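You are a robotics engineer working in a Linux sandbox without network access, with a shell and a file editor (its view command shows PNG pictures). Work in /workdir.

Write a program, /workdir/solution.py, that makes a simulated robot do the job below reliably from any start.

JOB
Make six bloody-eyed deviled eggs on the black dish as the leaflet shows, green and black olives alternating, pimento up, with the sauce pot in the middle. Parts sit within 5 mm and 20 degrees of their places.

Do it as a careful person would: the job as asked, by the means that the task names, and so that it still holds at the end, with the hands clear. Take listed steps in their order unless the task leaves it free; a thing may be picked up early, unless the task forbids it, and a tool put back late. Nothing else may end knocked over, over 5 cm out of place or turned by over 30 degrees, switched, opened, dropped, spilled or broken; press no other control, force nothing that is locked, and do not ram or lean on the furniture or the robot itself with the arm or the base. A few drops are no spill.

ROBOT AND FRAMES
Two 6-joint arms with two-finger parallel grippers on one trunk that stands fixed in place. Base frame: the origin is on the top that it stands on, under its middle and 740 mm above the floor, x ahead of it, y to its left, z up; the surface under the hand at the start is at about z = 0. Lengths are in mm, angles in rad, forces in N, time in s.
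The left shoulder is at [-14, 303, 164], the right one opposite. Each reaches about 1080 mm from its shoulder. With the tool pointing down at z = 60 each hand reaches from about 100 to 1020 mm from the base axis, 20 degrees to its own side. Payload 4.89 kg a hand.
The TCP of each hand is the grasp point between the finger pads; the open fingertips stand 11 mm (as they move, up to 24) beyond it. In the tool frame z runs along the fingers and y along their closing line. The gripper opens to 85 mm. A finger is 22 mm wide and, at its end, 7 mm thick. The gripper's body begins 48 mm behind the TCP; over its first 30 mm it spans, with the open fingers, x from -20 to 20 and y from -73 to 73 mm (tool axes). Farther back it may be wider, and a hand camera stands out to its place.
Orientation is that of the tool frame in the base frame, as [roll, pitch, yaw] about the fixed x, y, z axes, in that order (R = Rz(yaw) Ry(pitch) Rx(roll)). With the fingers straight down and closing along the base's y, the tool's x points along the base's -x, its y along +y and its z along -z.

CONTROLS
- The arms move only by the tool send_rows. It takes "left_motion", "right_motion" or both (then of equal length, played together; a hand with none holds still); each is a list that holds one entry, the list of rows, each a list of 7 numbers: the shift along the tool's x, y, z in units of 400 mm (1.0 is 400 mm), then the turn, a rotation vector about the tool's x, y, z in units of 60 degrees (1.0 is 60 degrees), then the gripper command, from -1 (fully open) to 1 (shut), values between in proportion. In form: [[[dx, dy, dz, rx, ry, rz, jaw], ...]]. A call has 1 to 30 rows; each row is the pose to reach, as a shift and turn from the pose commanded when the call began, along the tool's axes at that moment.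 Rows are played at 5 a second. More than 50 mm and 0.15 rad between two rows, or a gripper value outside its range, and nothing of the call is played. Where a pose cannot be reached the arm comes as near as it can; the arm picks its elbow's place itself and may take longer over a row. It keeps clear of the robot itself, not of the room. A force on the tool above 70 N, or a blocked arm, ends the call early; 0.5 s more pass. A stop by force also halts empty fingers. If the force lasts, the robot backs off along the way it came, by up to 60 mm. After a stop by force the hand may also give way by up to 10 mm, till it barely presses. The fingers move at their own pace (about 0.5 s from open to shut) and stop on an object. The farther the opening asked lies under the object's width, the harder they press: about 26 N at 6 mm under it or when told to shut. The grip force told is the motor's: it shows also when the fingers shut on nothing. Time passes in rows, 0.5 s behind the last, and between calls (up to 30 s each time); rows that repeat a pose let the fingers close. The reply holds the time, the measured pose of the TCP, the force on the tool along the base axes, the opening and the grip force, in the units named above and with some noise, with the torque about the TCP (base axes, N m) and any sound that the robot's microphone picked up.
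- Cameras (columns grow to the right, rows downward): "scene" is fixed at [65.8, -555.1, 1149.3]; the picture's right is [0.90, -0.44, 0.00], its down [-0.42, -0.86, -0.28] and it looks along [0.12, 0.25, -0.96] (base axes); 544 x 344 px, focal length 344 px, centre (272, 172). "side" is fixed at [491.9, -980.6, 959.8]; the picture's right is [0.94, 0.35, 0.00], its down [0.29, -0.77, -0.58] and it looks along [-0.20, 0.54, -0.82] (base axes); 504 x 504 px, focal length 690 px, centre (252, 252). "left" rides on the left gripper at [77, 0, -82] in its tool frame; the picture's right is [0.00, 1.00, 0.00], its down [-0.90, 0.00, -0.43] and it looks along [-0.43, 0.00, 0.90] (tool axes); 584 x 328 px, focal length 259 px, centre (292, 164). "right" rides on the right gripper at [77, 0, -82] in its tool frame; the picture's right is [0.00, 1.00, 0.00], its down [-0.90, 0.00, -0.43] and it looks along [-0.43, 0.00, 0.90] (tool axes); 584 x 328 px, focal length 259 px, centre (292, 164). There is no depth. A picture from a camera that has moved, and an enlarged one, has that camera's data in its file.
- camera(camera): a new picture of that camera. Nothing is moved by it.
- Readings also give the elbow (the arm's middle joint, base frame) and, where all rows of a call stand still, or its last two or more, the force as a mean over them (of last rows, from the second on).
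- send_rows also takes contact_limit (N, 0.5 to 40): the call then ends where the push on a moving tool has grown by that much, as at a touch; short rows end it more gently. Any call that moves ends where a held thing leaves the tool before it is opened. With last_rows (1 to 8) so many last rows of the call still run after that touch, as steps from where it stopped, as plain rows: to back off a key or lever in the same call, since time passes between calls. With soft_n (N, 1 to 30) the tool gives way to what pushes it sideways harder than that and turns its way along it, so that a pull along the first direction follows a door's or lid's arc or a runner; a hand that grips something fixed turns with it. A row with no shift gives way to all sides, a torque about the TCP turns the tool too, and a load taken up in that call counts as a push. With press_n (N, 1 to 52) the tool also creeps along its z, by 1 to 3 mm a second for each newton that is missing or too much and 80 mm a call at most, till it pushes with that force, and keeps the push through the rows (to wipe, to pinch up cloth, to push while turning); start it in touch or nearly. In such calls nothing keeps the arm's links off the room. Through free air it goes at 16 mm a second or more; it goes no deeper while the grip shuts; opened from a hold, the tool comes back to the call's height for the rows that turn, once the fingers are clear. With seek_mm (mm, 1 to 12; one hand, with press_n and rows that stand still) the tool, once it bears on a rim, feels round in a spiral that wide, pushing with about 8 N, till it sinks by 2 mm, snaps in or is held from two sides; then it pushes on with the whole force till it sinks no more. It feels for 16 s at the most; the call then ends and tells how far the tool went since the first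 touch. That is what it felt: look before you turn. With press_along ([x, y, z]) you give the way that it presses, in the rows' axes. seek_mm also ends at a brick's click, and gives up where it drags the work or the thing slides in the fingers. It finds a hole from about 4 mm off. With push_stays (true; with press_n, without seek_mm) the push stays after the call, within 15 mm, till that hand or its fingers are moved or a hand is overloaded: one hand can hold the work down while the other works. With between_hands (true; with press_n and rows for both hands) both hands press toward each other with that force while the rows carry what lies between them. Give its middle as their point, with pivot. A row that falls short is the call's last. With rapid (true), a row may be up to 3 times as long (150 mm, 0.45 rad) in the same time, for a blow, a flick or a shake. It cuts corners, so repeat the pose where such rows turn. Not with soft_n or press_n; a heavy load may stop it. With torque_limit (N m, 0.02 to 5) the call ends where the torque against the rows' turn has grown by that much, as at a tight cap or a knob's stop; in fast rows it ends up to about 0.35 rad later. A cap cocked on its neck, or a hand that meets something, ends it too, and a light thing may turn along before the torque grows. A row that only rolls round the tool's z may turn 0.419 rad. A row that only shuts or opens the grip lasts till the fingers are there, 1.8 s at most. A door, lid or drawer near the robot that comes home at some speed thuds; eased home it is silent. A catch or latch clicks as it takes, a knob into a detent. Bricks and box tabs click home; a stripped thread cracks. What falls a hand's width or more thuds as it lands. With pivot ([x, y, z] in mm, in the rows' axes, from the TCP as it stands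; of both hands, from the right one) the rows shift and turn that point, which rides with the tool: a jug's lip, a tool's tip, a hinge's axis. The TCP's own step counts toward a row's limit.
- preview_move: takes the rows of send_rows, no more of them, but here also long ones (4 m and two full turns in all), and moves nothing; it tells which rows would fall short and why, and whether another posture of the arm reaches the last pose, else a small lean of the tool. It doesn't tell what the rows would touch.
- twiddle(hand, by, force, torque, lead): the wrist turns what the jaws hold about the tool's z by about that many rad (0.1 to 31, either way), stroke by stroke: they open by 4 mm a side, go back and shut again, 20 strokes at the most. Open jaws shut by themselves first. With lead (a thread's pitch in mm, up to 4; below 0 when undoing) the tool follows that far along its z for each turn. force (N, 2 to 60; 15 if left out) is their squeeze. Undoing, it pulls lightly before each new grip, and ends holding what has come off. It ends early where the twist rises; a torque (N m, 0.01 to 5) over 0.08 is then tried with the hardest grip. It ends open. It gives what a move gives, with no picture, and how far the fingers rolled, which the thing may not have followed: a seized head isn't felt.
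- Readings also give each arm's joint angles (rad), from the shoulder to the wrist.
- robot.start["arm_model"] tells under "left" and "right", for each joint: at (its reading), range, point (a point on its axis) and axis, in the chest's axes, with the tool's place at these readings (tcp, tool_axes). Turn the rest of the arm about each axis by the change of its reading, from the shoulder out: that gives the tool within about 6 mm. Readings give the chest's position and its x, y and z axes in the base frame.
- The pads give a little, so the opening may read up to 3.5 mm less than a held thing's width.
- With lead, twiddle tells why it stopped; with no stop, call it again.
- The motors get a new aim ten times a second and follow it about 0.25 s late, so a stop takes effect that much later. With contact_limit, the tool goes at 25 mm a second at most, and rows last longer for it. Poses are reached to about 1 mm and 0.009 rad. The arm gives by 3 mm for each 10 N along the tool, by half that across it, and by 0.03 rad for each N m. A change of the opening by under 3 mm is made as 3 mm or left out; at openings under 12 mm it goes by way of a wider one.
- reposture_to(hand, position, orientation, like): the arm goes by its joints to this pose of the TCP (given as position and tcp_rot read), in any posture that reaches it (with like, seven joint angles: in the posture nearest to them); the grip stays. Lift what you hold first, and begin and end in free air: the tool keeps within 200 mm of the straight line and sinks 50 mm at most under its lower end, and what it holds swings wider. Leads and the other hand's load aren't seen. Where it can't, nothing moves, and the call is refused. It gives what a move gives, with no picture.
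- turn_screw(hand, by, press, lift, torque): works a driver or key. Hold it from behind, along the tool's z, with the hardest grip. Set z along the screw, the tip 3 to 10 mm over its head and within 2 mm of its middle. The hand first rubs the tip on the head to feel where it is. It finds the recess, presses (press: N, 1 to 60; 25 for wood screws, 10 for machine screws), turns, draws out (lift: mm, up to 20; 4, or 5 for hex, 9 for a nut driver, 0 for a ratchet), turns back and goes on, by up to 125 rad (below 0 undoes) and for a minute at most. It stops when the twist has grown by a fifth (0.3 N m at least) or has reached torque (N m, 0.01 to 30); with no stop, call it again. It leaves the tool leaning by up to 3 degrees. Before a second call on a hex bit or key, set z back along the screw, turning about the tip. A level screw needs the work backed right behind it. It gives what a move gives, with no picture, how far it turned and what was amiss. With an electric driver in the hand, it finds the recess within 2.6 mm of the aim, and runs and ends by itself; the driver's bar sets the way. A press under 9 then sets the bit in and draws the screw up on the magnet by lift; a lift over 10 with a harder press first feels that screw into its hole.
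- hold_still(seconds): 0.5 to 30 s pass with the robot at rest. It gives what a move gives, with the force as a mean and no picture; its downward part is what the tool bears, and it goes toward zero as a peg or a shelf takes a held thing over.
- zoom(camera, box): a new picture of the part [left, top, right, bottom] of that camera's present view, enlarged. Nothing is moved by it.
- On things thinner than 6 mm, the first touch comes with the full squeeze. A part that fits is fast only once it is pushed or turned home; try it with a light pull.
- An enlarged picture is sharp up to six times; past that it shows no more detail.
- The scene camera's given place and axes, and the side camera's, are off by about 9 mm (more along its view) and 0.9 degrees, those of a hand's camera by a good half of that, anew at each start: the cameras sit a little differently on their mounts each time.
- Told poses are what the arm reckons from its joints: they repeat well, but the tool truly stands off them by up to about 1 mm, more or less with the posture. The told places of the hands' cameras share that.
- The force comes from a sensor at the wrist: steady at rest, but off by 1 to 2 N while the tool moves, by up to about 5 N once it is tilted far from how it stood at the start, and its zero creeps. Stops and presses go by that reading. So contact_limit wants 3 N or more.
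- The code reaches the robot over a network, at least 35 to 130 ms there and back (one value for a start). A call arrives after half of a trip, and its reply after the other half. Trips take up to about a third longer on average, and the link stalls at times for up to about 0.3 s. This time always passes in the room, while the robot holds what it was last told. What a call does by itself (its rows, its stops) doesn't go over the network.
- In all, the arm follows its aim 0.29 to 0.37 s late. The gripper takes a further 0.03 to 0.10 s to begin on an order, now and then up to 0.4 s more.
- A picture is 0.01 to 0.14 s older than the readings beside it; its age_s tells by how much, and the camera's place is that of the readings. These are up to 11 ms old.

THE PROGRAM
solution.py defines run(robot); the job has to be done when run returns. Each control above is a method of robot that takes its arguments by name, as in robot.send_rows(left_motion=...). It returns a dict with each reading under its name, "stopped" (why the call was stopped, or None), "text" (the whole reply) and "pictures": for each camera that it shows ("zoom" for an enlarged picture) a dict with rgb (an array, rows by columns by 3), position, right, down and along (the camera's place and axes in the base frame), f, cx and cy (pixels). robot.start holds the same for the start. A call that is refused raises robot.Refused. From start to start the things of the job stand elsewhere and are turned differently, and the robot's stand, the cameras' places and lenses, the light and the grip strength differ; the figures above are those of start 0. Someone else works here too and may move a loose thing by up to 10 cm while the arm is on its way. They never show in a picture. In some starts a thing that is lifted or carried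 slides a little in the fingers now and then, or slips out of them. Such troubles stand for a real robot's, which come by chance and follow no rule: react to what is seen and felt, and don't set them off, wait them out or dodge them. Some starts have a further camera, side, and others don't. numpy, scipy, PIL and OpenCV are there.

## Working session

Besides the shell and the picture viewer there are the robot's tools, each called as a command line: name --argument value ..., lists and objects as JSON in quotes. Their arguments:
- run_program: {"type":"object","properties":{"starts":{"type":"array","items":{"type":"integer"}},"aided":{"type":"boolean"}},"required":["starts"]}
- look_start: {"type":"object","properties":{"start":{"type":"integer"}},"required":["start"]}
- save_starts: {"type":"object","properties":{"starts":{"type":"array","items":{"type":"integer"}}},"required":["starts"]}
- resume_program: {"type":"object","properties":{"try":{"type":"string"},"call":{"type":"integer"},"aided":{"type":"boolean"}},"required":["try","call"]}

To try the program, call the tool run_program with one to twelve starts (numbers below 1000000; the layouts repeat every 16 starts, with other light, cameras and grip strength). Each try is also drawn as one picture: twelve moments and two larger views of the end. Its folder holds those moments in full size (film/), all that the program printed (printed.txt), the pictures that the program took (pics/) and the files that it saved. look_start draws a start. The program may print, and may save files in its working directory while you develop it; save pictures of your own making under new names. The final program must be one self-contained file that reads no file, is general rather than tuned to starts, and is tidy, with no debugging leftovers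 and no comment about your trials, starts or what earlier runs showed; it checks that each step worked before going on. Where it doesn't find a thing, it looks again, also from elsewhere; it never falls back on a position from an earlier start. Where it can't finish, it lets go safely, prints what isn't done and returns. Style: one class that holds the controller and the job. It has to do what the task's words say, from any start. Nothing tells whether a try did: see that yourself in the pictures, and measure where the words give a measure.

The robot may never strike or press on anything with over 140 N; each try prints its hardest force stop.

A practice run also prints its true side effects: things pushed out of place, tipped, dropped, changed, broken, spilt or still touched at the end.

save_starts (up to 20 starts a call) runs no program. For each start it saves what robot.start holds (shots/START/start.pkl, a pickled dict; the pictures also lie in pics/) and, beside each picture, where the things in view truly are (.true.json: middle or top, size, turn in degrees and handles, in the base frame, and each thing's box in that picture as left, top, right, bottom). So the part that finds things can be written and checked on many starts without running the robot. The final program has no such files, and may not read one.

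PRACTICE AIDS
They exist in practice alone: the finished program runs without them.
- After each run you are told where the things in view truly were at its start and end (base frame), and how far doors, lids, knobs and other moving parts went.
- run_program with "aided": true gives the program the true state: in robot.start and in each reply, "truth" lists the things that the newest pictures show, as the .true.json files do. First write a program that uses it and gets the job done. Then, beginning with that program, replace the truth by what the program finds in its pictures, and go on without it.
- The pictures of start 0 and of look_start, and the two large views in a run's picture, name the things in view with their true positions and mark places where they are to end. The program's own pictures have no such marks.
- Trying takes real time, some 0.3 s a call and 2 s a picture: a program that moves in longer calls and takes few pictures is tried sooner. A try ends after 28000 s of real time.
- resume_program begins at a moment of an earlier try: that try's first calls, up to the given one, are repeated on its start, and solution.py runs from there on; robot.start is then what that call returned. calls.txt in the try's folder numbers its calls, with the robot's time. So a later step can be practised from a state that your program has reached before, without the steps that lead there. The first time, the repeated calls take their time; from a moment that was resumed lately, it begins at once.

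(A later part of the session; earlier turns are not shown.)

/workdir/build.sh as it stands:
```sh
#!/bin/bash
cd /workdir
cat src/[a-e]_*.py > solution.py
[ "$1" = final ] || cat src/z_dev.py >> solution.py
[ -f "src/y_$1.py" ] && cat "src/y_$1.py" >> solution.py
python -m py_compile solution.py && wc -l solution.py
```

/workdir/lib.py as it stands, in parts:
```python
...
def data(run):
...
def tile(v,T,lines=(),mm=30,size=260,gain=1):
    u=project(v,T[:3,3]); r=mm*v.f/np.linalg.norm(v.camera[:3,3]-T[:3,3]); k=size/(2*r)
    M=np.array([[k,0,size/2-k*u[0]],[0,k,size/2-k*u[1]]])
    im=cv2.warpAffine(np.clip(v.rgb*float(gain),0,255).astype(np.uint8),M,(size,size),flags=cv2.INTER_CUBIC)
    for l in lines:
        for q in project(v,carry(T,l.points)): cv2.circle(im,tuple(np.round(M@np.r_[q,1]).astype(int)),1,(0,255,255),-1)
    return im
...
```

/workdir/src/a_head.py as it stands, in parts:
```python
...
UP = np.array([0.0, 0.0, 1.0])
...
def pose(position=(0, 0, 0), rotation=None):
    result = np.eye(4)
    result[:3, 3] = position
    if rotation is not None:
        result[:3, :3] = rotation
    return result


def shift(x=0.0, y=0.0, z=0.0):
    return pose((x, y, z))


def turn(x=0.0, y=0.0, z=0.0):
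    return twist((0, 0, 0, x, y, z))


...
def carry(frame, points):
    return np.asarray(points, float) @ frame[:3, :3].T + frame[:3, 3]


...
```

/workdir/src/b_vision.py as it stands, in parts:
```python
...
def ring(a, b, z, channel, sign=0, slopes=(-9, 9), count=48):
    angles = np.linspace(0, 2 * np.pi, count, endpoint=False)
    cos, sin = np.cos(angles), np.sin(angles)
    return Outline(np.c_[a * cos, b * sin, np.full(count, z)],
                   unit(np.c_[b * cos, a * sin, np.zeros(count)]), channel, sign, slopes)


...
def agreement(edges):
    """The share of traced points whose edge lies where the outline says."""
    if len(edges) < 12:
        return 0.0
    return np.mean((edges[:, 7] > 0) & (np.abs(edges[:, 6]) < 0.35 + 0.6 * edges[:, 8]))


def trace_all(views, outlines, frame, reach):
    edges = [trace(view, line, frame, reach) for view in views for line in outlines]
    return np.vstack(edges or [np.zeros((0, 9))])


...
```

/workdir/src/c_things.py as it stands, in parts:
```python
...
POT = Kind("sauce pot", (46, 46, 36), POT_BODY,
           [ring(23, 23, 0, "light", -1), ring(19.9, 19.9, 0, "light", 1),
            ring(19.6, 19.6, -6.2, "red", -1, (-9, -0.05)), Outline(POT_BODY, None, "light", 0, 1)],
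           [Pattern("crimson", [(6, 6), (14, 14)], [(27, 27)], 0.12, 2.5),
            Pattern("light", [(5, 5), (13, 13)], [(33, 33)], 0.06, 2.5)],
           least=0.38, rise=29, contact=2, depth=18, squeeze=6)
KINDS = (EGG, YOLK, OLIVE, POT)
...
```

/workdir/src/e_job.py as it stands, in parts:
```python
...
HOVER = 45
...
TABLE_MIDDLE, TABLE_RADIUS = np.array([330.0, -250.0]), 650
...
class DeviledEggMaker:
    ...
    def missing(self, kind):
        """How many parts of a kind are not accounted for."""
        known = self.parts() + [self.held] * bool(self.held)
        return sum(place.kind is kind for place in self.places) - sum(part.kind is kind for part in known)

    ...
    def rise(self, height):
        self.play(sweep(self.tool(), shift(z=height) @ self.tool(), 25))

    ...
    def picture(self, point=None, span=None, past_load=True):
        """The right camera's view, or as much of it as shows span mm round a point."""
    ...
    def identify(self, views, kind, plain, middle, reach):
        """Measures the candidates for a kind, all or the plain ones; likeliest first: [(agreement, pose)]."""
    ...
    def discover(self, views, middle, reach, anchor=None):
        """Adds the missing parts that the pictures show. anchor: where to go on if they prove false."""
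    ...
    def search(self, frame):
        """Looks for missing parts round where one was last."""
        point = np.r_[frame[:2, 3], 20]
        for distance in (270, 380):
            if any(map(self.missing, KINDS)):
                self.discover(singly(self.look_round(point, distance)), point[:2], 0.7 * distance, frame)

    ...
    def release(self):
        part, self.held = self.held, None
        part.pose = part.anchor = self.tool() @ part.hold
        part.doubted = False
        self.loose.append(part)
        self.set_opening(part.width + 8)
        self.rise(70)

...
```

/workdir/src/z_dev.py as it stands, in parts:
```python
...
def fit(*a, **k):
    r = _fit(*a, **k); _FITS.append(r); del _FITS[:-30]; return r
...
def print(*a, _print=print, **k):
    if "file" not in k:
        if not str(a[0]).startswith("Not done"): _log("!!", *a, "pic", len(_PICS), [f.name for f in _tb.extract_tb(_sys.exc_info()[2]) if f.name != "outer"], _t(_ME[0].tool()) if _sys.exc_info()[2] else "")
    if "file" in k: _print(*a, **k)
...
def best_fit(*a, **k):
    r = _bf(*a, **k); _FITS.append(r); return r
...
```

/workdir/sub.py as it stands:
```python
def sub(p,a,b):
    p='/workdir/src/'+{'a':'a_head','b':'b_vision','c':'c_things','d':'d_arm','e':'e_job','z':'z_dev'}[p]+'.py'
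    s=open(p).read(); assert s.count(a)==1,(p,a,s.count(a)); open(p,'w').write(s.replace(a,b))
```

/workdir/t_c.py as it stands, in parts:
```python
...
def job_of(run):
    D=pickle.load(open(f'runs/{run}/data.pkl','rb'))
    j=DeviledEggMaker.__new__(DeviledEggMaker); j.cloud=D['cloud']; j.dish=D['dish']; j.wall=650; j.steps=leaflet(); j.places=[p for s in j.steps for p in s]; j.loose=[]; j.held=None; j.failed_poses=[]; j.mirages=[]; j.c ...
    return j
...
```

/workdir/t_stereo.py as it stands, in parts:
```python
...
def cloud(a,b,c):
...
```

```bash
cd /workdir && cat > /tmp/ed.py <<'E'
from sub import sub
sub('e','''        """Measures how the part lies between the fingers, along which it may have slid or tipped."""
        part, tool = self.held, self.tool()
        view = self.picture(carry(tool, part.hold[:3, 3]), part.kind.size[0] + 30, past_load=False)
        slides = sorted(itertools.product((0, -4, 4), (0, 4, 8), (0, -0.3, 0.3)), key=np.count_nonzero)
        starts = [tool @ pose(part.hold[:3, 3] + (x, 0, z)) @ turn(y=tip) @ pose(rotation=part.hold[:3, :3])
                  for x, z, tip in slides]
        frame, agreed = best_fit([view], part.kind.outlines, starts, (2, 2, 2, 0.1, 0.1, 0.1), 0.8)
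        if agreed > 0.5:
''','''        """Measures how the part lies between the fingers, in which it may have slid down or tipped."""
        part, tool = self.held, self.tool()
        frame, outlines, slack = tool @ part.hold, part.kind.outlines, (0.6, 0.6, 2, 0.1, 0.1, 0.1)
        view = self.picture(frame[:3, 3], part.kind.size[0] + 30, past_load=False)
        starts = [pose(frame[:3, 3] - drop * UP) @ turn(*tip * tool[:3, 1]) @ pose(rotation=frame[:3, :3])
                  for drop, tip in itertools.product((0, 3, 6, 9), (0, -0.3, 0.3))]
        frame, agreed = fit([view], outlines, frame, slack)
        frame, agreed = best_fit([view], outlines, starts, slack, 0.85, (frame, agreed + 0.1))
        if agreed > 0.6:
''')
sub('e','''                    return self.release()
                self.rise(HOVER)
''','''                    return self.release()
                self.failed_poses.append(tool)
                self.rise(HOVER)
''')
E
PYTHONPATH=. python /tmp/ed.py; cat runs/023_*/log.txt runs/025_*/log.txt | grep -oP 'examine \K(egg|yolk|olive|sauce).*?\) \d\.\d\d' | awk '{print $1, $NF}' | sort | awk '{a[$1]=a[$1]" "$2} END{for(k in a) print k, substr(a[k],1,110)}'; cat t_disc.py | head -40
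```

```text
sauce  0.59 0.64 0.66 0.71 0.73 0.74 0.81 0.83 0.84 0.90 0.93 0.94 0.97 0.98 0.98 0.99 0.99
olive  0.84 0.85 0.87 0.90 0.90 0.91 0.92 0.92 0.93 0.93 0.93 0.93 0.93 0.93 0.93 0.93 0.93 0.93 0.94 0.95 0.95 0.95
yolk  0.81 0.85 0.85 0.85 0.88 0.89 0.89 0.89 0.90 0.90 0.90 0.91 0.91 0.91 0.91 0.91 0.91 0.92 0.92 0.92 0.92 0.92
egg  0.85 0.88 0.89 0.90 0.91 0.91 0.91 0.91 0.91 0.92 0.92 0.92 0.93 0.93 0.94 0.94 0.94 0.94 0.94 0.95 0.95 0.96
import sys,time
for f in ('a_head','b_vision','c_things'): exec(open(f'src/{f}.py').read())
from dev import load,mosaic,pickle
cals=pickle.load(open('cals.pkl','rb'))
def box(x,y,z): return np.array(list(itertools.product(x,y,z)),float)
FING=[b*[1,s,1] for s in (1,-1) for b in (box((-12,12),(41,52),(-28,12)),box((-18,18),(36,75),(-50,-18)))]
def V(p,s): return mount_view(make_view(p,pose(*p['tool']),FING),twist(cals[s]))
if __name__=='__main__':
  for s in map(int,sys.argv[1:]):
    D=load('007_start%d'%s); d=D['pics']; vs=[V(p,s) for k,p in d.items() if k[0]=='s']
    print('==',s)
    for kind,cnt in ((EGG,6),(YOLK,6),(OLIVE,6),(POT,1)):
        t=time.time(); F=sight(vs,kind.pattern,kind.size[2]+(4 if kind is not POT else -6),(330,-250),650); t1=time.time()-t
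        T=[t for t in D['extra'] if kind.name in t['name']]
        out=[]
        for w,P in F[:cnt+4]:
            e=min([np.linalg.norm(P[:2,3]-t['centre'][:2]) for t in T]+[99])
            vv=nearest(vs,P[:3,3],6); P0=P.copy(); P0[2,3]=np.clip(P0[2,3],kind.size[2],kind.size[2]+9)
            Q,a=fit(vv,kind.rim+kind.hollow,P0,(6,6,6,.1,.1,.5))
            c=[contrast(v,kind.pattern,P) for v in vs]; c=np.median([x for x in c if x is not None]+[0])
            out.append('%.1f/%.2f/%.2f:'%(w,c,a)+('z%.0f'%(Q[2,3]) if e<12 else '(%d,%d,%d)'%tuple(P[:3,3])))
        print('  %-8s %.1fs n=%d'%(kind.name,t1,len(F)),' '.join(out))
```

```bash
cd /workdir && grep -E "examine sauce" runs/02[2-5]_*/log.txt | cut -c6-150; grep -E "lose_sight.*0\.[0-9]+  pic" runs/02[2-5]_*/log.txt | cut -c6-150
```

```text
022_start0/log.txt:[717.4] examine sauce pot  (465.3 -474.0 36.0 | yaw -0 tilt 0.0) 0.97  pic 185
022_start13/log.txt:[659.9] examine sauce pot  (568.1 -578.5 34.8 | yaw 0 tilt 0.0) 0.98  pic 185
022_start2/log.txt:[735.3] examine sauce pot  (426.8 -341.9 35.9 | yaw -0 tilt 0.0) 0.96  pic 186
022_start6/log.txt:[920.9] examine sauce pot  (419.0 -580.0 36.2 | yaw 0 tilt 0.0) 0.92  pic 245
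022_start7/log.txt:[825.0] examine sauce pot  (460.8 -295.1 36.3 | yaw 0 tilt 0.0) 0.95  pic 199
022_start8/log.txt:[756.8] examine sauce pot  (387.1 -134.9 36.7 | yaw 0 tilt 0.0) 0.96  pic 195
022_start9/log.txt:[775.2] examine sauce pot  (446.8 -382.0 36.4 | yaw -0 tilt 0.0) 0.94  pic 192
023_start0/log.txt:[150.4] examine sauce pot  (465.3 -473.7 35.9 | yaw -0 tilt 0.0) 0.94  pic 41
023_start7/log.txt:[149.6] examine sauce pot  (460.6 -295.1 36.7 | yaw 0 tilt 0.0) 0.97  pic 42
024_start14/log.txt:[1441.2] examine sauce pot  (460.1 -541.3 36.5 | yaw -0 tilt 0.0) 0.99  pic 388
024_start14/log.txt:[1472.1] examine sauce pot  (445.3 -577.2 22.0 | yaw -81 tilt 85.3) 0.89  pic 397
024_start14/log.txt:[1502.5] examine sauce pot  (371.7 -608.9 39.9 | yaw -89 tilt 0.0) 0.75  pic 402
025_start11/log.txt:[974.1] examine sauce pot  (501.6 -645.7 36.8 | yaw 0 tilt 0.0) 0.99  pic 260
025_start11/log.txt:[1012.9] examine sauce pot  (487.6 -679.3 23.2 | yaw -6 tilt 84.6) 0.90  pic 269
025_start11/log.txt:[1040.5] examine sauce pot  (373.5 -706.7 41.2 | yaw 55 tilt 0.0) 0.73  pic 274
025_start11/log.txt:[1076.1] examine sauce pot  (365.9 -568.6 26.6 | yaw -61 tilt 84.8) 0.81  pic 283
025_start11/log.txt:[1108.8] examine sauce pot  (371.9 -649.7 41.5 | yaw -160 tilt 0.0) 0.64  pic 288
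025_start14/log.txt:[1126.0] examine sauce pot  (460.4 -541.3 36.1 | yaw -0 tilt 0.0) 0.98  pic 251
025_start14/log.txt:[1156.4] examine sauce pot  (453.1 -501.1 35.3 | yaw -0 tilt 0.0) 0.93  pic 260
025_start14/log.txt:[1198.9] examine sauce pot  (469.0 -528.6 22.9 | yaw 23 tilt 81.7) 0.84  pic 269
025_start14/log.txt:[1246.7] examine sauce pot  (358.0 -565.5 40.1 | yaw -0 tilt 0.0) 0.66  pic 282
025_start5/log.txt:[1110.2] examine sauce pot  (554.5 -427.4 36.1 | yaw 0 tilt 0.0) 0.98  pic 256
025_start6/log.txt:[1137.9] examine sauce pot  (419.2 -580.0 36.0 | yaw -0 tilt 0.0) 0.99  pic 274
025_start6/log.txt:[1187.6] examine sauce pot  (408.8 -620.3 25.0 | yaw -32 tilt 79.0) 0.83  pic 283
025_start6/log.txt:[1222.4] examine sauce pot  (335.9 -651.1 40.2 | yaw 44 tilt 0.0) 0.71  pic 288
025_start6/log.txt:[1280.9] examine sauce pot  (363.9 -628.1 32.7 | yaw -4 tilt 70.6) 0.74  pic 305
025_start6/log.txt:[1315.0] examine sauce pot  (293.1 -652.8 39.8 | yaw -123 tilt 0.0) 0.59  pic 310
025_start14/log.txt:[1231.4]   lose_sight (386.9 -558.2 28.5 | yaw 90 tilt 75.4) 0.45  pic 274
025_start6/log.txt:[1259.7]   lose_sight (497.3 -578.5 11.7 | yaw -8 tilt 75.8) 0.39  pic 297
```

```bash
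cd /workdir && cat > t_v.py <<'E'
from lib import *
rows=[]
for run,n,T in (('025_start6',310,shift(293.1,-652.8,39.8)),('025_start11',288,shift(371.9,-649.7,41.5)),('025_start14',282,shift(358,-565.5,40.1))):
    D=data(run); vs=[view(D,i) for i in range(n-4,n)]
    print([ '%.2f'%agreement(trace_all(vs,[l],T,1.5)) for l in POT.outlines],[len(trace_all(vs,[l],T,1.5)) for l in POT.outlines])
    rows.append(np.hstack([tile(v,T,(),45,280) for v in vs]))
cv2.imwrite('view/a.png',np.vstack(rows)[...,::-1])
E
python t_v.py
```

```text
['0.19', '0.94', '0.66', '0.00'] [192, 192, 116, 0]
['0.34', '0.89', '0.73', '0.00'] [192, 192, 112, 0]
['0.36', '0.96', '0.65', '0.00'] [192, 192, 114, 0]
```

View /workdir/view/a.png

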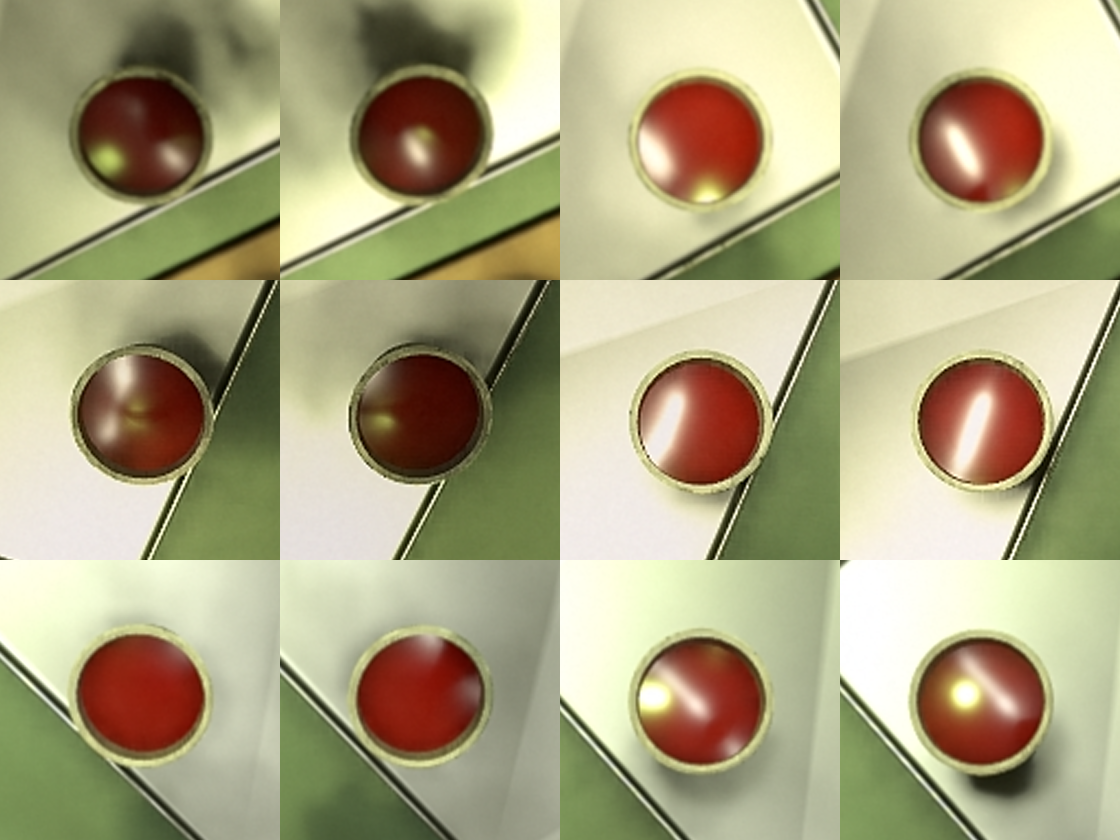

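```bash
cd /workdir && cat > /tmp/ed.py <<'E'
from sub import sub
sub('c','[ring(23, 23, 0, "light", -1),','[ring(23, 23, 0, "light"),')
sub('e','if agreed < 0.58:','if agreed < max(part.kind.least, 0.58):')
E
PYTHONPATH=. python /tmp/ed.py; cat > t_reg.py <<'E'
from t_c import *
import re,os
from multiprocessing import Pool
def one(run):
    D=data(run); j=job_of(run); j.cloud=j.cloud[:0]
    txt=open(f'runs/{run}/log.txt').read()
    m=re.search(r'dish \((\S+) (\S+) (\S+) \| yaw (\S+)',txt); j.dish=shift(*map(float,m.groups()[:3]))@turn(z=np.radians(float(m[4])))
    vs=[view(D,i) for i,p in enumerate(D['pics'][:36]) if set(p['by'])&{'survey','calibrate'}]
    old=[(m[1],m[2],float(m[3]),float(m[4])) for m in re.finditer(r'loose (egg half|yolk|olive|sauce pot) (\w*) \((\S+) (\S+) ',txt)][:19]
    out=run+' '
    for kind in KINDS:
        R=j.identify(vs,kind,True,TABLE_MIDDLE,TABLE_RADIUS); n=j.missing(kind)
        ok=[any(o[0]==kind.name and np.hypot(o[2]-f[0,3],o[3]-f[1,3])<8 for o in old) for a,f in R]
        good=[a for (a,f),k in zip(R,ok) if k]; bad=[a for (a,f),k in zip(R,ok) if not k]
        out+='| %s %d/%d%s min %.2f bad %.2f '%(kind.name[:4],len(good),n,'' if all(ok[:n]) else ' ORDER',min(good+[9]),max(bad+[0]))
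    j.discover(vs,TABLE_MIDDLE,TABLE_RADIUS)
    out+=''.join(p.colour[:1] for p in j.loose)+' %d'%len(j.loose)
    return out
if __name__=='__main__':
    runs=[r for r in sorted(os.listdir('runs')) if r[:3] in sys.argv[1:] and os.path.exists(f'runs/{r}/data.pkl')]
    with Pool(2) as p:
        for o in p.imap(one,runs): print(o,flush=True)
E
OMP_NUM_THREADS=1 timeout 560 python t_reg.py 015 017 018 021 022 023 025
```

```text
015_start1 | egg  6/6 min 0.49 bad 0.00 | yolk 6/6 min 0.90 bad 0.41 | oliv 6/6 min 0.91 bad 0.45 | sauc 1/1 min 0.63 bad 0.22 bgggbb 19
015_start12 | egg  6/6 min 0.50 bad 0.00 | yolk 6/6 min 0.91 bad 0.44 | oliv 6/6 min 0.90 bad 0.46 | sauc 1/1 min 0.47 bad 0.25 gbbbgg 19
015_start3 | egg  6/6 min 0.64 bad 0.00 | yolk 6/6 min 0.90 bad 0.39 | oliv 6/6 min 0.89 bad 0.63 | sauc 1/1 min 0.77 bad 0.23 gggbbb 19
015_start4 | egg  6/6 min 0.58 bad 0.00 | yolk 6/6 min 0.51 bad 0.38 | oliv 6/6 min 0.74 bad 0.49 | sauc 1/1 min 0.74 bad 0.27 gbbgbg 19
015_start7 | egg  5/6 min 0.64 bad 0.00 | yolk 6/6 min 0.92 bad 0.43 | oliv 6/6 min 0.88 bad 0.46 | sauc 1/1 min 0.75 bad 0.20 gggbbb 19
015_start9 | egg  6/6 min 0.56 bad 0.00 | yolk 6/6 min 0.82 bad 0.38 | oliv 6/6 min 0.94 bad 0.43 | sauc 1/1 min 0.55 bad 0.22 bgbggb 19
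018_start10 | egg  5/6 min 0.61 bad 0.00 | yolk 6/6 min 0.92 bad 0.45 | oliv 6/6 min 0.90 bad 0.44 | sauc 1/1 min 0.72 bad 0.20 ggbgbb 19
018_start12 | egg  6/6 min 0.50 bad 0.00 | yolk 6/6 min 0.91 bad 0.36 | oliv 6/6 min 0.92 bad 0.48 | sauc 1/1 min 0.52 bad 0.27 bbgggb 19
018_start2 | egg  5/6 min 0.61 bad 0.00 | yolk 6/6 min 0.91 bad 0.41 | oliv 6/6 min 0.89 bad 0.72 | sauc 1/1 min 0.67 bad 0.20 ggbbgb 19
018_start3 | egg  6/6 min 0.66 bad 0.00 | yolk 6/6 min 0.88 bad 0.37 | oliv 6/6 min 0.91 bad 0.57 | sauc 1/1 min 0.79 bad 0.25 gggbbb 19
018_start7 | egg  5/6 min 0.65 bad 0.00 | yolk 6/6 min 0.92 bad 0.44 | oliv 6/6 min 0.91 bad 0.47 | sauc 1/1 min 0.77 bad 0.22 gbggbb 19
018_start9 | egg  6/6 min 0.56 bad 0.00 | yolk 6/6 min 0.88 bad 0.37 | oliv 6/6 min 0.91 bad 0.42 | sauc 1/1 min 0.55 bad 0.24 bbggbg 19
022_start0 | egg  6/6 min 0.59 bad 0.00 | yolk 6/6 min 0.92 bad 0.40 | oliv 6/6 min 0.92 bad 0.44 | sauc 1/1 min 0.70 bad 0.26 gbbgbg 19
022_start13 | egg  6/6 min 0.62 bad 0.00 | yolk 6/6 min 0.80 bad 0.42 | oliv 6/6 min 0.95 bad 0.45 | sauc 1/1 min 0.65 bad 0.26 ggbgbb 19
022_start2 | egg  5/6 min 0.61 bad 0.00 | yolk 6/6 min 0.91 bad 0.39 | oliv 6/6 min 0.92 bad 0.72 | sauc 1/1 min 0.70 bad 0.28 gggbbb 19
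022_start6 | egg  6/6 min 0.57 bad 0.00 | yolk 6/6 min 0.85 bad 0.43 | oliv 6/6 min 0.86 bad 0.42 | sauc 1/1 min 0.50 bad 0.25 bbgbgg 19
022_start7 | egg  5/6 min 0.66 bad 0.00 | yolk 6/6 min 0.92 bad 0.39 | oliv 6/6 min 0.92 bad 0.46 | sauc 1/1 min 0.75 bad 0.21 gbggbb 19
022_start8 | egg  6/6 min 0.63 bad 0.00 | yolk 6/6 min 0.92 bad 0.45 | oliv 6/6 min 0.93 bad 0.51 | sauc 1/1 min 0.76 bad 0.21 gggbbb 19
022_start9 | egg  6/6 min 0.54 bad 0.00 | yolk 6/6 min 0.88 bad 0.38 | oliv 6/6 min 0.91 bad 0.43 | sauc 1/1 min 0.56 bad 0.25 bbgbgg 19
023_start0 | egg  6/6 min 0.62 bad 0.00 | yolk 6/6 min 0.92 bad 0.46 | oliv 6/6 min 0.92 bad 0.47 | sauc 1/1 min 0.70 bad 0.27 gbbgbg 19
023_start7 | egg  5/6 min 0.64 bad 0.00 | yolk 6/6 min 0.85 bad 0.41 | oliv 6/6 min 0.89 bad 0.54 | sauc 1/1 min 0.74 bad 0.20 gggbbb 19
025_start11 | egg  6/6 min 0.62 bad 0.00 | yolk 6/6 min 0.93 bad 0.49 | oliv 6/6 min 0.89 bad 0.48 | sauc 1/1 min 0.75 bad 0.32 bgbbgg 19
```

```bash
cd /workdir && ./build.sh && rm -rf src_v3 && cp -r src src_v3 && du -sh runs && df -h . | tail -1
```

```text
1572 solution.py
6.7G	runs
/dev/vda        252G  8.2G   73G  11% /
```

run_program --starts '[102,106,98,103,111,97,100,108]' --aided true

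```text
start 102: the program ran to its end; ended at 764 s after 561 calls; force stops 0; side effects: none; picture: runs/026_start102/film.png
truly, at the start (base frame, mm): deviled egg dish middle [264.0, -367.0, 8.0], turned -92.0 degrees; dyed egg half middle [221.0, -56.0, 19.0], turned 18.0 degrees; yolk ball middle [189.0, -534.0, 15.0], turned -90.0 degrees; green olive middle [295.0, -540.0, 11.0], turned -90.0 degrees; dyed egg half middle [90.0, -153.0, 10.0], turned -144.0 degrees; yolk ball middle [189.0, -596.0, 15.0], turned -90.0 degrees; black olive middle [295.0, -596.0, 11.0], turned -90.0 degrees; dyed egg half middle [336.0, -50.0, 19.0], turned 13.0 degrees; yolk ball middle [189.0, -658.0, 15.0], turned -90.0 degrees; green olive middle [341.0, -652.0, 11.0], turned -90.0 degrees; dyed egg half middle [221.0, -154.0, 19.0], turned -83.0 degrees; yolk ball middle [247.0, -534.0, 15.0], turned -90.0 degrees; black olive middle [295.0, -652.0, 11.0], turned -90.0 degrees; dyed egg half middle [436.0, -80.0, 19.0], turned -36.0 degrees; yolk ball middle [247.0, -596.0, 15.0], turned -90.0 degrees; green olive middle [341.0, -596.0, 11.0], turned -90.0 degrees
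truly, at the end (base frame, mm): deviled egg dish middle [264.0, -367.0, 8.0], turned -92.0 degrees; dyed egg half middle [260.0, -435.0, 18.0], turned -93.0 degrees; yolk ball middle [203.0, -399.0, 31.0], turned -15.0 degrees; green olive middle [207.0, -329.0, 44.0], turned 1.0 degrees; dyed egg half middle [206.0, -330.0, 18.0], turned 153.0 degrees; yolk ball middle [206.0, -330.0, 30.0], turned 3.0 degrees; black olive middle [204.0, -399.0, 44.0], turned -14.0 degrees; dyed egg half middle [267.0, -298.0, 18.0], turned 88.0 degrees; yolk ball middle [321.0, -403.0, 30.0], turned -2.0 degrees; green olive middle [324.0, -335.0, 44.0], turned -91.0 degrees; dyed egg half middle [204.0, -399.0, 18.0], turned -152.0 degrees; yolk ball middle [261.0, -435.0, 30.0], turned -3.0 degrees; black olive middle [320.0, -403.0, 44.0], turned -44.0 degrees; dyed egg half middle [325.0, -335.0, 18.0], turned 29.0 degrees; yolk ball middle [267.0, -298.0, 30.0], turned -31.0 degrees; green olive middle [261.0, -435.0, 44.0], turned -33.0 degrees
placed 19 setbacks 0

start 106: the program ran to its end; ended at 743 s after 554 calls; force stops 0; side effects: none; picture: runs/026_start106/film.png
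truly, at the start (base frame, mm): deviled egg dish middle [347.0, -109.0, 8.0], turned -90.0 degrees; dyed egg half middle [223.0, 184.0, 14.0], turned -76.0 degrees; yolk ball middle [223.0, -280.0, 15.0], turned -88.0 degrees; green olive middle [329.0, -282.0, 11.0], turned -88.0 degrees; dyed egg half middle [176.0, -155.0, 10.0], turned 17.0 degrees; yolk ball middle [226.0, -342.0, 15.0], turned -88.0 degrees; black olive middle [332.0, -338.0, 11.0], turned -88.0 degrees; dyed egg half middle [134.0, -31.0, 10.0], turned -58.0 degrees; yolk ball middle [228.0, -404.0, 15.0], turned -88.0 degrees; green olive middle [380.0, -392.0, 11.0], turned -88.0 degrees; dyed egg half middle [315.0, 57.0, 19.0], turned -78.0 degrees; yolk ball middle [281.0, -278.0, 15.0], turned -88.0 degrees; black olive middle [334.0, -393.0, 11.0], turned -88.0 degrees; dyed egg half middle [385.0, 205.0, 19.0], turned -128.0 degrees; yolk ball middle [284.0, -339.0, 15.0], turned -88.0 degrees; green olive middle [378.0, -336.0, 11.0], turned -88.0 degrees
truly, at the end (base frame, mm): deviled egg dish middle [347.0, -109.0, 8.0], turned -90.0 degrees; dyed egg half middle [405.0, -75.0, 18.0], turned -148.0 degrees; yolk ball middle [289.0, -75.0, 30.0], turned -58.0 degrees; green olive middle [289.0, -143.0, 44.0], turned -72.0 degrees; dyed egg half middle [289.0, -75.0, 18.0], turned 150.0 degrees; yolk ball middle [348.0, -177.0, 31.0], turned -73.0 degrees; black olive middle [290.0, -74.0, 44.0], turned 36.0 degrees; dyed egg half middle [347.0, -41.0, 18.0], turned -89.0 degrees; yolk ball middle [289.0, -143.0, 31.0], turned -73.0 degrees; green olive middle [406.0, -143.0, 44.0], turned -36.0 degrees; dyed egg half middle [348.0, -177.0, 18.0], turned -90.0 degrees;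 yolk ball middle [405.0, -75.0, 31.0], turned -74.0 degrees; black olive middle [349.0, -176.0, 44.0], turned 21.0 degrees; dyed egg half middle [289.0, -143.0, 18.0], turned -150.0 degrees; yolk ball middle [347.0, -41.0, 30.0], turned -118.0 degrees; green olive middle [347.0, -42.0, 44.0], turned -45.0 degrees
placed 19 setbacks 0

start 98: the program ran to its end; ended at 835 s after 563 calls; force stops 0; side effects: none; picture: runs/026_start98/film.png
truly, at the start (base frame, mm): deviled egg dish middle [286.0, -174.0, 8.0], turned -91.0 degrees; dyed egg half middle [229.0, 55.0, 19.0], turned 54.0 degrees; yolk ball middle [203.0, -343.0, 15.0], turned -88.0 degrees; green olive middle [309.0, -345.0, 11.0], turned -88.0 degrees; dyed egg half middle [394.0, 11.0, 19.0], turned 92.0 degrees; yolk ball middle [205.0, -405.0, 15.0], turned -88.0 degrees; black olive middle [311.0, -401.0, 11.0], turned -88.0 degrees; dyed egg half middle [325.0, 95.0, 19.0], turned 23.0 degrees; yolk ball middle [207.0, -467.0, 15.0], turned -88.0 degrees; green olive middle [359.0, -455.0, 11.0], turned -88.0 degrees; dyed egg half middle [56.0, -116.0, 10.0], turned -102.0 degrees; yolk ball middle [261.0, -341.0, 15.0], turned -88.0 degrees; black olive middle [313.0, -457.0, 11.0], turned -88.0 degrees; dyed egg half middle [111.0, -19.0, 10.0], turned 0.0 degrees; yolk ball middle [263.0, -403.0, 15.0], turned -88.0 degrees; green olive middle [357.0, -399.0, 11.0], turned -88.0 degrees
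truly, at the end (base frame, mm): deviled egg dish middle [286.0, -174.0, 8.0], turned -91.0 degrees; dyed egg half middle [286.0, -243.0, 18.0], turned 90.0 degrees; yolk ball middle [229.0, -139.0, 30.0], turned -91.0 degrees; green olive middle [226.0, -209.0, 44.0], turned -58.0 degrees; dyed egg half middle [287.0, -107.0, 18.0], turned 89.0 degrees; yolk ball middle [227.0, -209.0, 31.0], turned -44.0 degrees; black olive middle [287.0, -241.0, 44.0], turned 26.0 degrees; dyed egg half middle [345.0, -209.0, 18.0], turned -31.0 degrees; yolk ball middle [286.0, -243.0, 30.0], turned -61.0 degrees; green olive middle [287.0, -105.0, 44.0], turned -61.0 degrees; dyed egg half middle [227.0, -209.0, 18.0], turned -150.0 degrees; yolk ball middle [347.0, -140.0, 31.0], turned -45.0 degrees; black olive middle [230.0, -138.0, 44.0], turned 36.0 degrees; dyed egg half middle [347.0, -140.0, 18.0], turned 29.0 degrees; yolk ball middle [345.0, -209.0, 31.0], turned -14.0 degrees; green olive middle [344.0, -209.0, 44.0], turned -30.0 degrees
placed 19 setbacks 1

start 103: the program ran to its end; ended at 780 s after 543 calls; force stops 0; side effects: none; picture: runs/026_start103/film.png
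truly, at the start (base frame, mm): deviled egg dish middle [339.0, -117.0, 8.0], turned -93.0 degrees; dyed egg half middle [373.0, 89.0, 19.0], turned -154.0 degrees; yolk ball middle [219.0, -293.0, 15.0], turned -87.0 degrees; green olive middle [326.0, -293.0, 11.0], turned -87.0 degrees; dyed egg half middle [157.0, -176.0, 10.0], turned 149.0 degrees; yolk ball middle [222.0, -355.0, 15.0], turned -87.0 degrees; black olive middle [328.0, -349.0, 11.0], turned -87.0 degrees; dyed egg half middle [441.0, 203.0, 12.0], turned 11.0 degrees; yolk ball middle [226.0, -417.0, 15.0], turned -87.0 degrees; green olive middle [377.0, -403.0, 11.0], turned -87.0 degrees; dyed egg half middle [135.0, 128.0, 10.0], turned 119.0 degrees; yolk ball middle [277.0, -290.0, 15.0], turned -87.0 degrees; black olive middle [331.0, -405.0, 11.0], turned -87.0 degrees; dyed egg half middle [279.0, 59.0, 19.0], turned 138.0 degrees; yolk ball middle [280.0, -352.0, 15.0], turned -87.0 degrees; green olive middle [374.0, -347.0, 11.0], turned -87.0 degrees
truly, at the end (base frame, mm): deviled egg dish middle [339.0, -117.0, 8.0], turned -93.0 degrees; dyed egg half middle [400.0, -87.0, 18.0], turned -152.0 degrees; yolk ball middle [335.0, -186.0, 30.0], turned -135.0 degrees; green olive middle [335.0, -184.0, 44.0], turned -18.0 degrees; dyed egg half middle [282.0, -80.0, 18.0], turned 147.0 degrees; yolk ball middle [400.0, -87.0, 30.0], turned -60.0 degrees; black olive middle [396.0, -155.0, 44.0], turned -49.0 degrees; dyed egg half middle [396.0, -155.0, 18.0], turned -33.0 degrees; yolk ball middle [279.0, -148.0, 31.0], turned -75.0 degrees; green olive middle [282.0, -79.0, 44.0], turned -36.0 degrees; dyed egg half middle [279.0, -148.0, 18.0], turned 27.0 degrees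; yolk ball middle [343.0, -49.0, 31.0], turned -137.0 degrees; black olive middle [279.0, -149.0, 44.0], turned -10.0 degrees; dyed egg half middle [335.0, -186.0, 18.0], turned 86.0 degrees; yolk ball middle [396.0, -155.0, 30.0], turned -61.0 degrees; green olive middle [400.0, -87.0, 44.0], turned -43.0 degrees
placed 19 setbacks 0

start 111: the program ran to its end; ended at 715 s after 539 calls; force stops 0; side effects: none; picture: runs/026_start111/film.png
truly, at the start (base frame, mm): deviled egg dish middle [260.0, -351.0, 8.0], turned -86.0 degrees; dyed egg half middle [364.0, -34.0, 14.0], turned -41.0 degrees; yolk ball middle [229.0, -547.0, 15.0], turned -89.0 degrees; green olive middle [335.0, -551.0, 11.0], turned -89.0 degrees; dyed egg half middle [449.0, -434.0, 10.0], turned -61.0 degrees; yolk ball middle [230.0, -609.0, 15.0], turned -89.0 degrees; black olive middle [336.0, -607.0, 11.0], turned -89.0 degrees; dyed egg half middle [328.0, -179.0, 19.0], turned 3.0 degrees; yolk ball middle [232.0, -671.0, 15.0], turned -89.0 degrees; green olive middle [384.0, -662.0, 11.0], turned -89.0 degrees; dyed egg half middle [446.0, -330.0, 10.0], turned -117.0 degrees; yolk ball middle [287.0, -546.0, 15.0], turned -89.0 degrees; black olive middle [338.0, -663.0, 11.0], turned -89.0 degrees; dyed egg half middle [177.0, -95.0, 10.0], turned -168.0 degrees; yolk ball middle [288.0, -608.0, 15.0], turned -89.0 degrees; green olive middle [382.0, -606.0, 11.0], turned -89.0 degrees
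truly, at the end (base frame, mm): deviled egg dish middle [260.0, -351.0, 8.0], turned -86.0 degrees; dyed egg half middle [316.0, -314.0, 18.0], turned 34.0 degrees; yolk ball middle [203.0, -389.0, 31.0], turned -70.0 degrees; green olive middle [203.0, -389.0, 44.0], turned -28.0 degrees; dyed egg half middle [256.0, -285.0, 18.0], turned 93.0 degrees; yolk ball middle [198.0, -321.0, 31.0], turned -10.0 degrees; black olive middle [198.0, -324.0, 44.0], turned -112.0 degrees; dyed egg half middle [203.0, -389.0, 18.0], turned 34.0 degrees; yolk ball middle [321.0, -382.0, 31.0], turned -131.0 degrees; green olive middle [322.0, -384.0, 44.0], turned 9.0 degrees; dyed egg half middle [198.0, -321.0, 18.0], turned -26.0 degrees; yolk ball middle [265.0, -420.0, 31.0], turned -72.0 degrees; black olive middle [316.0, -315.0, 44.0], turned 10.0 degrees; dyed egg half middle [265.0, -420.0, 18.0], turned 96.0 degrees; yolk ball middle [256.0, -285.0, 30.0], turned -24.0 degrees; green olive middle [256.0, -286.0, 44.0], turned -18.0 degrees
placed 19 setbacks 0

start 97: the program ran to its end; ended at 811 s after 550 calls; force stops 0; side effects: none; picture: runs/026_start97/film.png
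truly, at the start (base frame, mm): deviled egg dish middle [362.0, -116.0, 8.0], turned -95.0 degrees; dyed egg half middle [322.0, 109.0, 19.0], turned 46.0 degrees; yolk ball middle [192.0, -294.0, 15.0], turned -87.0 degrees; green olive middle [298.0, -294.0, 11.0], turned -87.0 degrees; dyed egg half middle [177.0, -202.0, 10.0], turned -31.0 degrees; yolk ball middle [195.0, -356.0, 15.0], turned -87.0 degrees; black olive middle [301.0, -350.0, 11.0], turned -87.0 degrees; dyed egg half middle [606.0, 140.0, 10.0], turned -36.0 degrees; green olive middle [350.0, -403.0, 11.0], turned -87.0 degrees; dyed egg half middle [157.0, -43.0, 10.0], turned -10.0 degrees; yolk ball middle [250.0, -290.0, 15.0], turned -87.0 degrees; black olive middle [304.0, -406.0, 11.0], turned -87.0 degrees; dyed egg half middle [451.0, 105.0, 19.0], turned 78.0 degrees; yolk ball middle [253.0, -352.0, 15.0], turned -87.0 degrees; green olive middle [347.0, -347.0, 11.0], turned -87.0 degrees; dyed egg half middle [130.0, 115.0, 10.0], turned 17.0 degrees
truly, at the end (base frame, mm): deviled egg dish middle [362.0, -116.0, 8.0], turned -95.0 degrees; dyed egg half middle [418.0, -154.0, 18.0], turned -36.0 degrees; yolk ball middle [306.0, -76.0, 30.0], turned -61.0 degrees; green olive middle [355.0, -183.0, 44.0], turned -33.0 degrees; dyed egg half middle [368.0, -48.0, 18.0], turned -95.0 degrees; yolk ball middle [356.0, -182.0, 30.0], turned -74.0 degrees; black olive middle [418.0, -154.0, 44.0], turned -49.0 degrees; dyed egg half middle [423.0, -86.0, 18.0], turned 26.0 degrees; yolk ball middle [299.0, -144.0, 30.0], turned -35.0 degrees; green olive middle [307.0, -76.0, 44.0], turned -37.0 degrees; dyed egg half middle [356.0, -182.0, 18.0], turned -95.0 degrees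; yolk ball middle [423.0, -86.0, 31.0], turned -18.0 degrees; black olive middle [299.0, -146.0, 44.0], turned 9.0 degrees; dyed egg half middle [300.0, -144.0, 18.0], turned 25.0 degrees; yolk ball middle [368.0, -48.0, 30.0], turned -62.0 degrees; green olive middle [424.0, -86.0, 44.0], turned 9.0 degrees
placed 19 setbacks 0

start 100: the program ran to its end; ended at 814 s after 570 calls; force stops 0; side effects: none; picture: runs/026_start100/film.png
truly, at the start (base frame, mm): deviled egg dish middle [341.0, -346.0, 8.0], turned -88.0 degrees; dyed egg half middle [92.0, -147.0, 10.0], turned -176.0 degrees; yolk ball middle [87.0, -544.0, 15.0], turned -89.0 degrees; green olive middle [193.0, -548.0, 11.0], turned -89.0 degrees; dyed egg half middle [74.0, -224.0, 10.0], turned -23.0 degrees; yolk ball middle [89.0, -606.0, 15.0], turned -89.0 degrees; black olive middle [195.0, -604.0, 11.0], turned -89.0 degrees; dyed egg half middle [122.0, -31.0, 10.0], turned -56.0 degrees; yolk ball middle [90.0, -668.0, 15.0], turned -89.0 degrees; green olive middle [242.0, -659.0, 11.0], turned -89.0 degrees; dyed egg half middle [411.0, -87.0, 19.0], turned -160.0 degrees; yolk ball middle [145.0, -543.0, 15.0], turned -89.0 degrees; black olive middle [196.0, -660.0, 11.0], turned -89.0 degrees; dyed egg half middle [302.0, -66.0, 19.0], turned 66.0 degrees; yolk ball middle [147.0, -605.0, 15.0], turned -89.0 degrees; green olive middle [241.0, -603.0, 11.0], turned -89.0 degrees
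truly, at the end (base frame, mm): deviled egg dish middle [341.0, -346.0, 8.0], turned -88.0 degrees; dyed egg half middle [345.0, -414.0, 18.0], turned 92.0 degrees; yolk ball middle [283.0, -383.0, 31.0], turned -13.0 degrees; green olive middle [284.0, -383.0, 44.0], turned -48.0 degrees; dyed egg half middle [399.0, -309.0, 18.0], turned -148.0 degrees; yolk ball middle [345.0, -414.0, 30.0], turned 4.0 degrees; black olive middle [345.0, -414.0, 44.0], turned -34.0 degrees; dyed egg half middle [402.0, -378.0, 18.0], turned 152.0 degrees; yolk ball middle [402.0, -378.0, 30.0], turned 3.0 degrees; green olive middle [402.0, -379.0, 44.0], turned -33.0 degrees; dyed egg half middle [339.0, -278.0, 18.0], turned 93.0 degrees; yolk ball middle [280.0, -315.0, 31.0], turned -39.0 degrees; black olive middle [399.0, -309.0, 44.0], turned -6.0 degrees; dyed egg half middle [283.0, -383.0, 18.0], turned 32.0 degrees; yolk ball middle [339.0, -278.0, 31.0], turned -43.0 degrees; green olive middle [340.0, -278.0, 44.0], turned -34.0 degrees
placed 19 setbacks 1

start 108: the program ran to its end; ended at 793 s after 565 calls; force stops 0; side effects: none; picture: runs/026_start108/film.png
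truly, at the start (base frame, mm): deviled egg dish middle [380.0, -259.0, 8.0], turned -92.0 degrees; dyed egg half middle [399.0, 44.0, 19.0], turned 106.0 degrees; yolk ball middle [237.0, -439.0, 15.0], turned -84.0 degrees; green olive middle [343.0, -435.0, 11.0], turned -84.0 degrees; dyed egg half middle [304.0, 57.0, 19.0], turned -153.0 degrees; yolk ball middle [243.0, -501.0, 15.0], turned -84.0 degrees; black olive middle [348.0, -491.0, 11.0], turned -84.0 degrees; dyed egg half middle [200.0, -203.0, 10.0], turned -116.0 degrees; yolk ball middle [249.0, -563.0, 15.0], turned -84.0 degrees; green olive middle [400.0, -542.0, 11.0], turned -84.0 degrees; dyed egg half middle [323.0, -30.0, 19.0], turned 87.0 degrees; yolk ball middle [294.0, -434.0, 15.0], turned -84.0 degrees; black olive middle [354.0, -546.0, 11.0], turned -84.0 degrees; dyed egg half middle [615.0, 17.0, 10.0], turned 119.0 degrees; yolk ball middle [301.0, -495.0, 15.0], turned -84.0 degrees; green olive middle [394.0, -486.0, 11.0], turned -84.0 degrees
truly, at the end (base frame, mm): deviled egg dish middle [380.0, -259.0, 8.0], turned -92.0 degrees; dyed egg half middle [382.0, -191.0, 18.0], turned 87.0 degrees; yolk ball middle [320.0, -292.0, 30.0], turned -68.0 degrees; green olive middle [324.0, -222.0, 44.0], turned -91.0 degrees; dyed egg half middle [320.0, -292.0, 18.0], turned -152.0 degrees; yolk ball middle [322.0, -224.0, 30.0], turned -8.0 degrees; black olive middle [320.0, -292.0, 44.0], turned -27.0 degrees; dyed egg half middle [322.0, -224.0, 18.0], turned 148.0 degrees; yolk ball middle [382.0, -191.0, 30.0], turned -11.0 degrees; green olive middle [442.0, -228.0, 44.0], turned -10.0 degrees; dyed egg half middle [377.0, -327.0, 18.0], turned 88.0 degrees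; yolk ball middle [377.0, -327.0, 30.0], turned -115.0 degrees; black olive middle [382.0, -191.0, 44.0], turned -13.0 degrees; dyed egg half middle [441.0, -228.0, 18.0], turned -150.0 degrees; yolk ball middle [438.0, -295.0, 31.0], turned -8.0 degrees; green olive middle [378.0, -327.0, 44.0], turned -94.0 degrees
placed 19 setbacks 0
```

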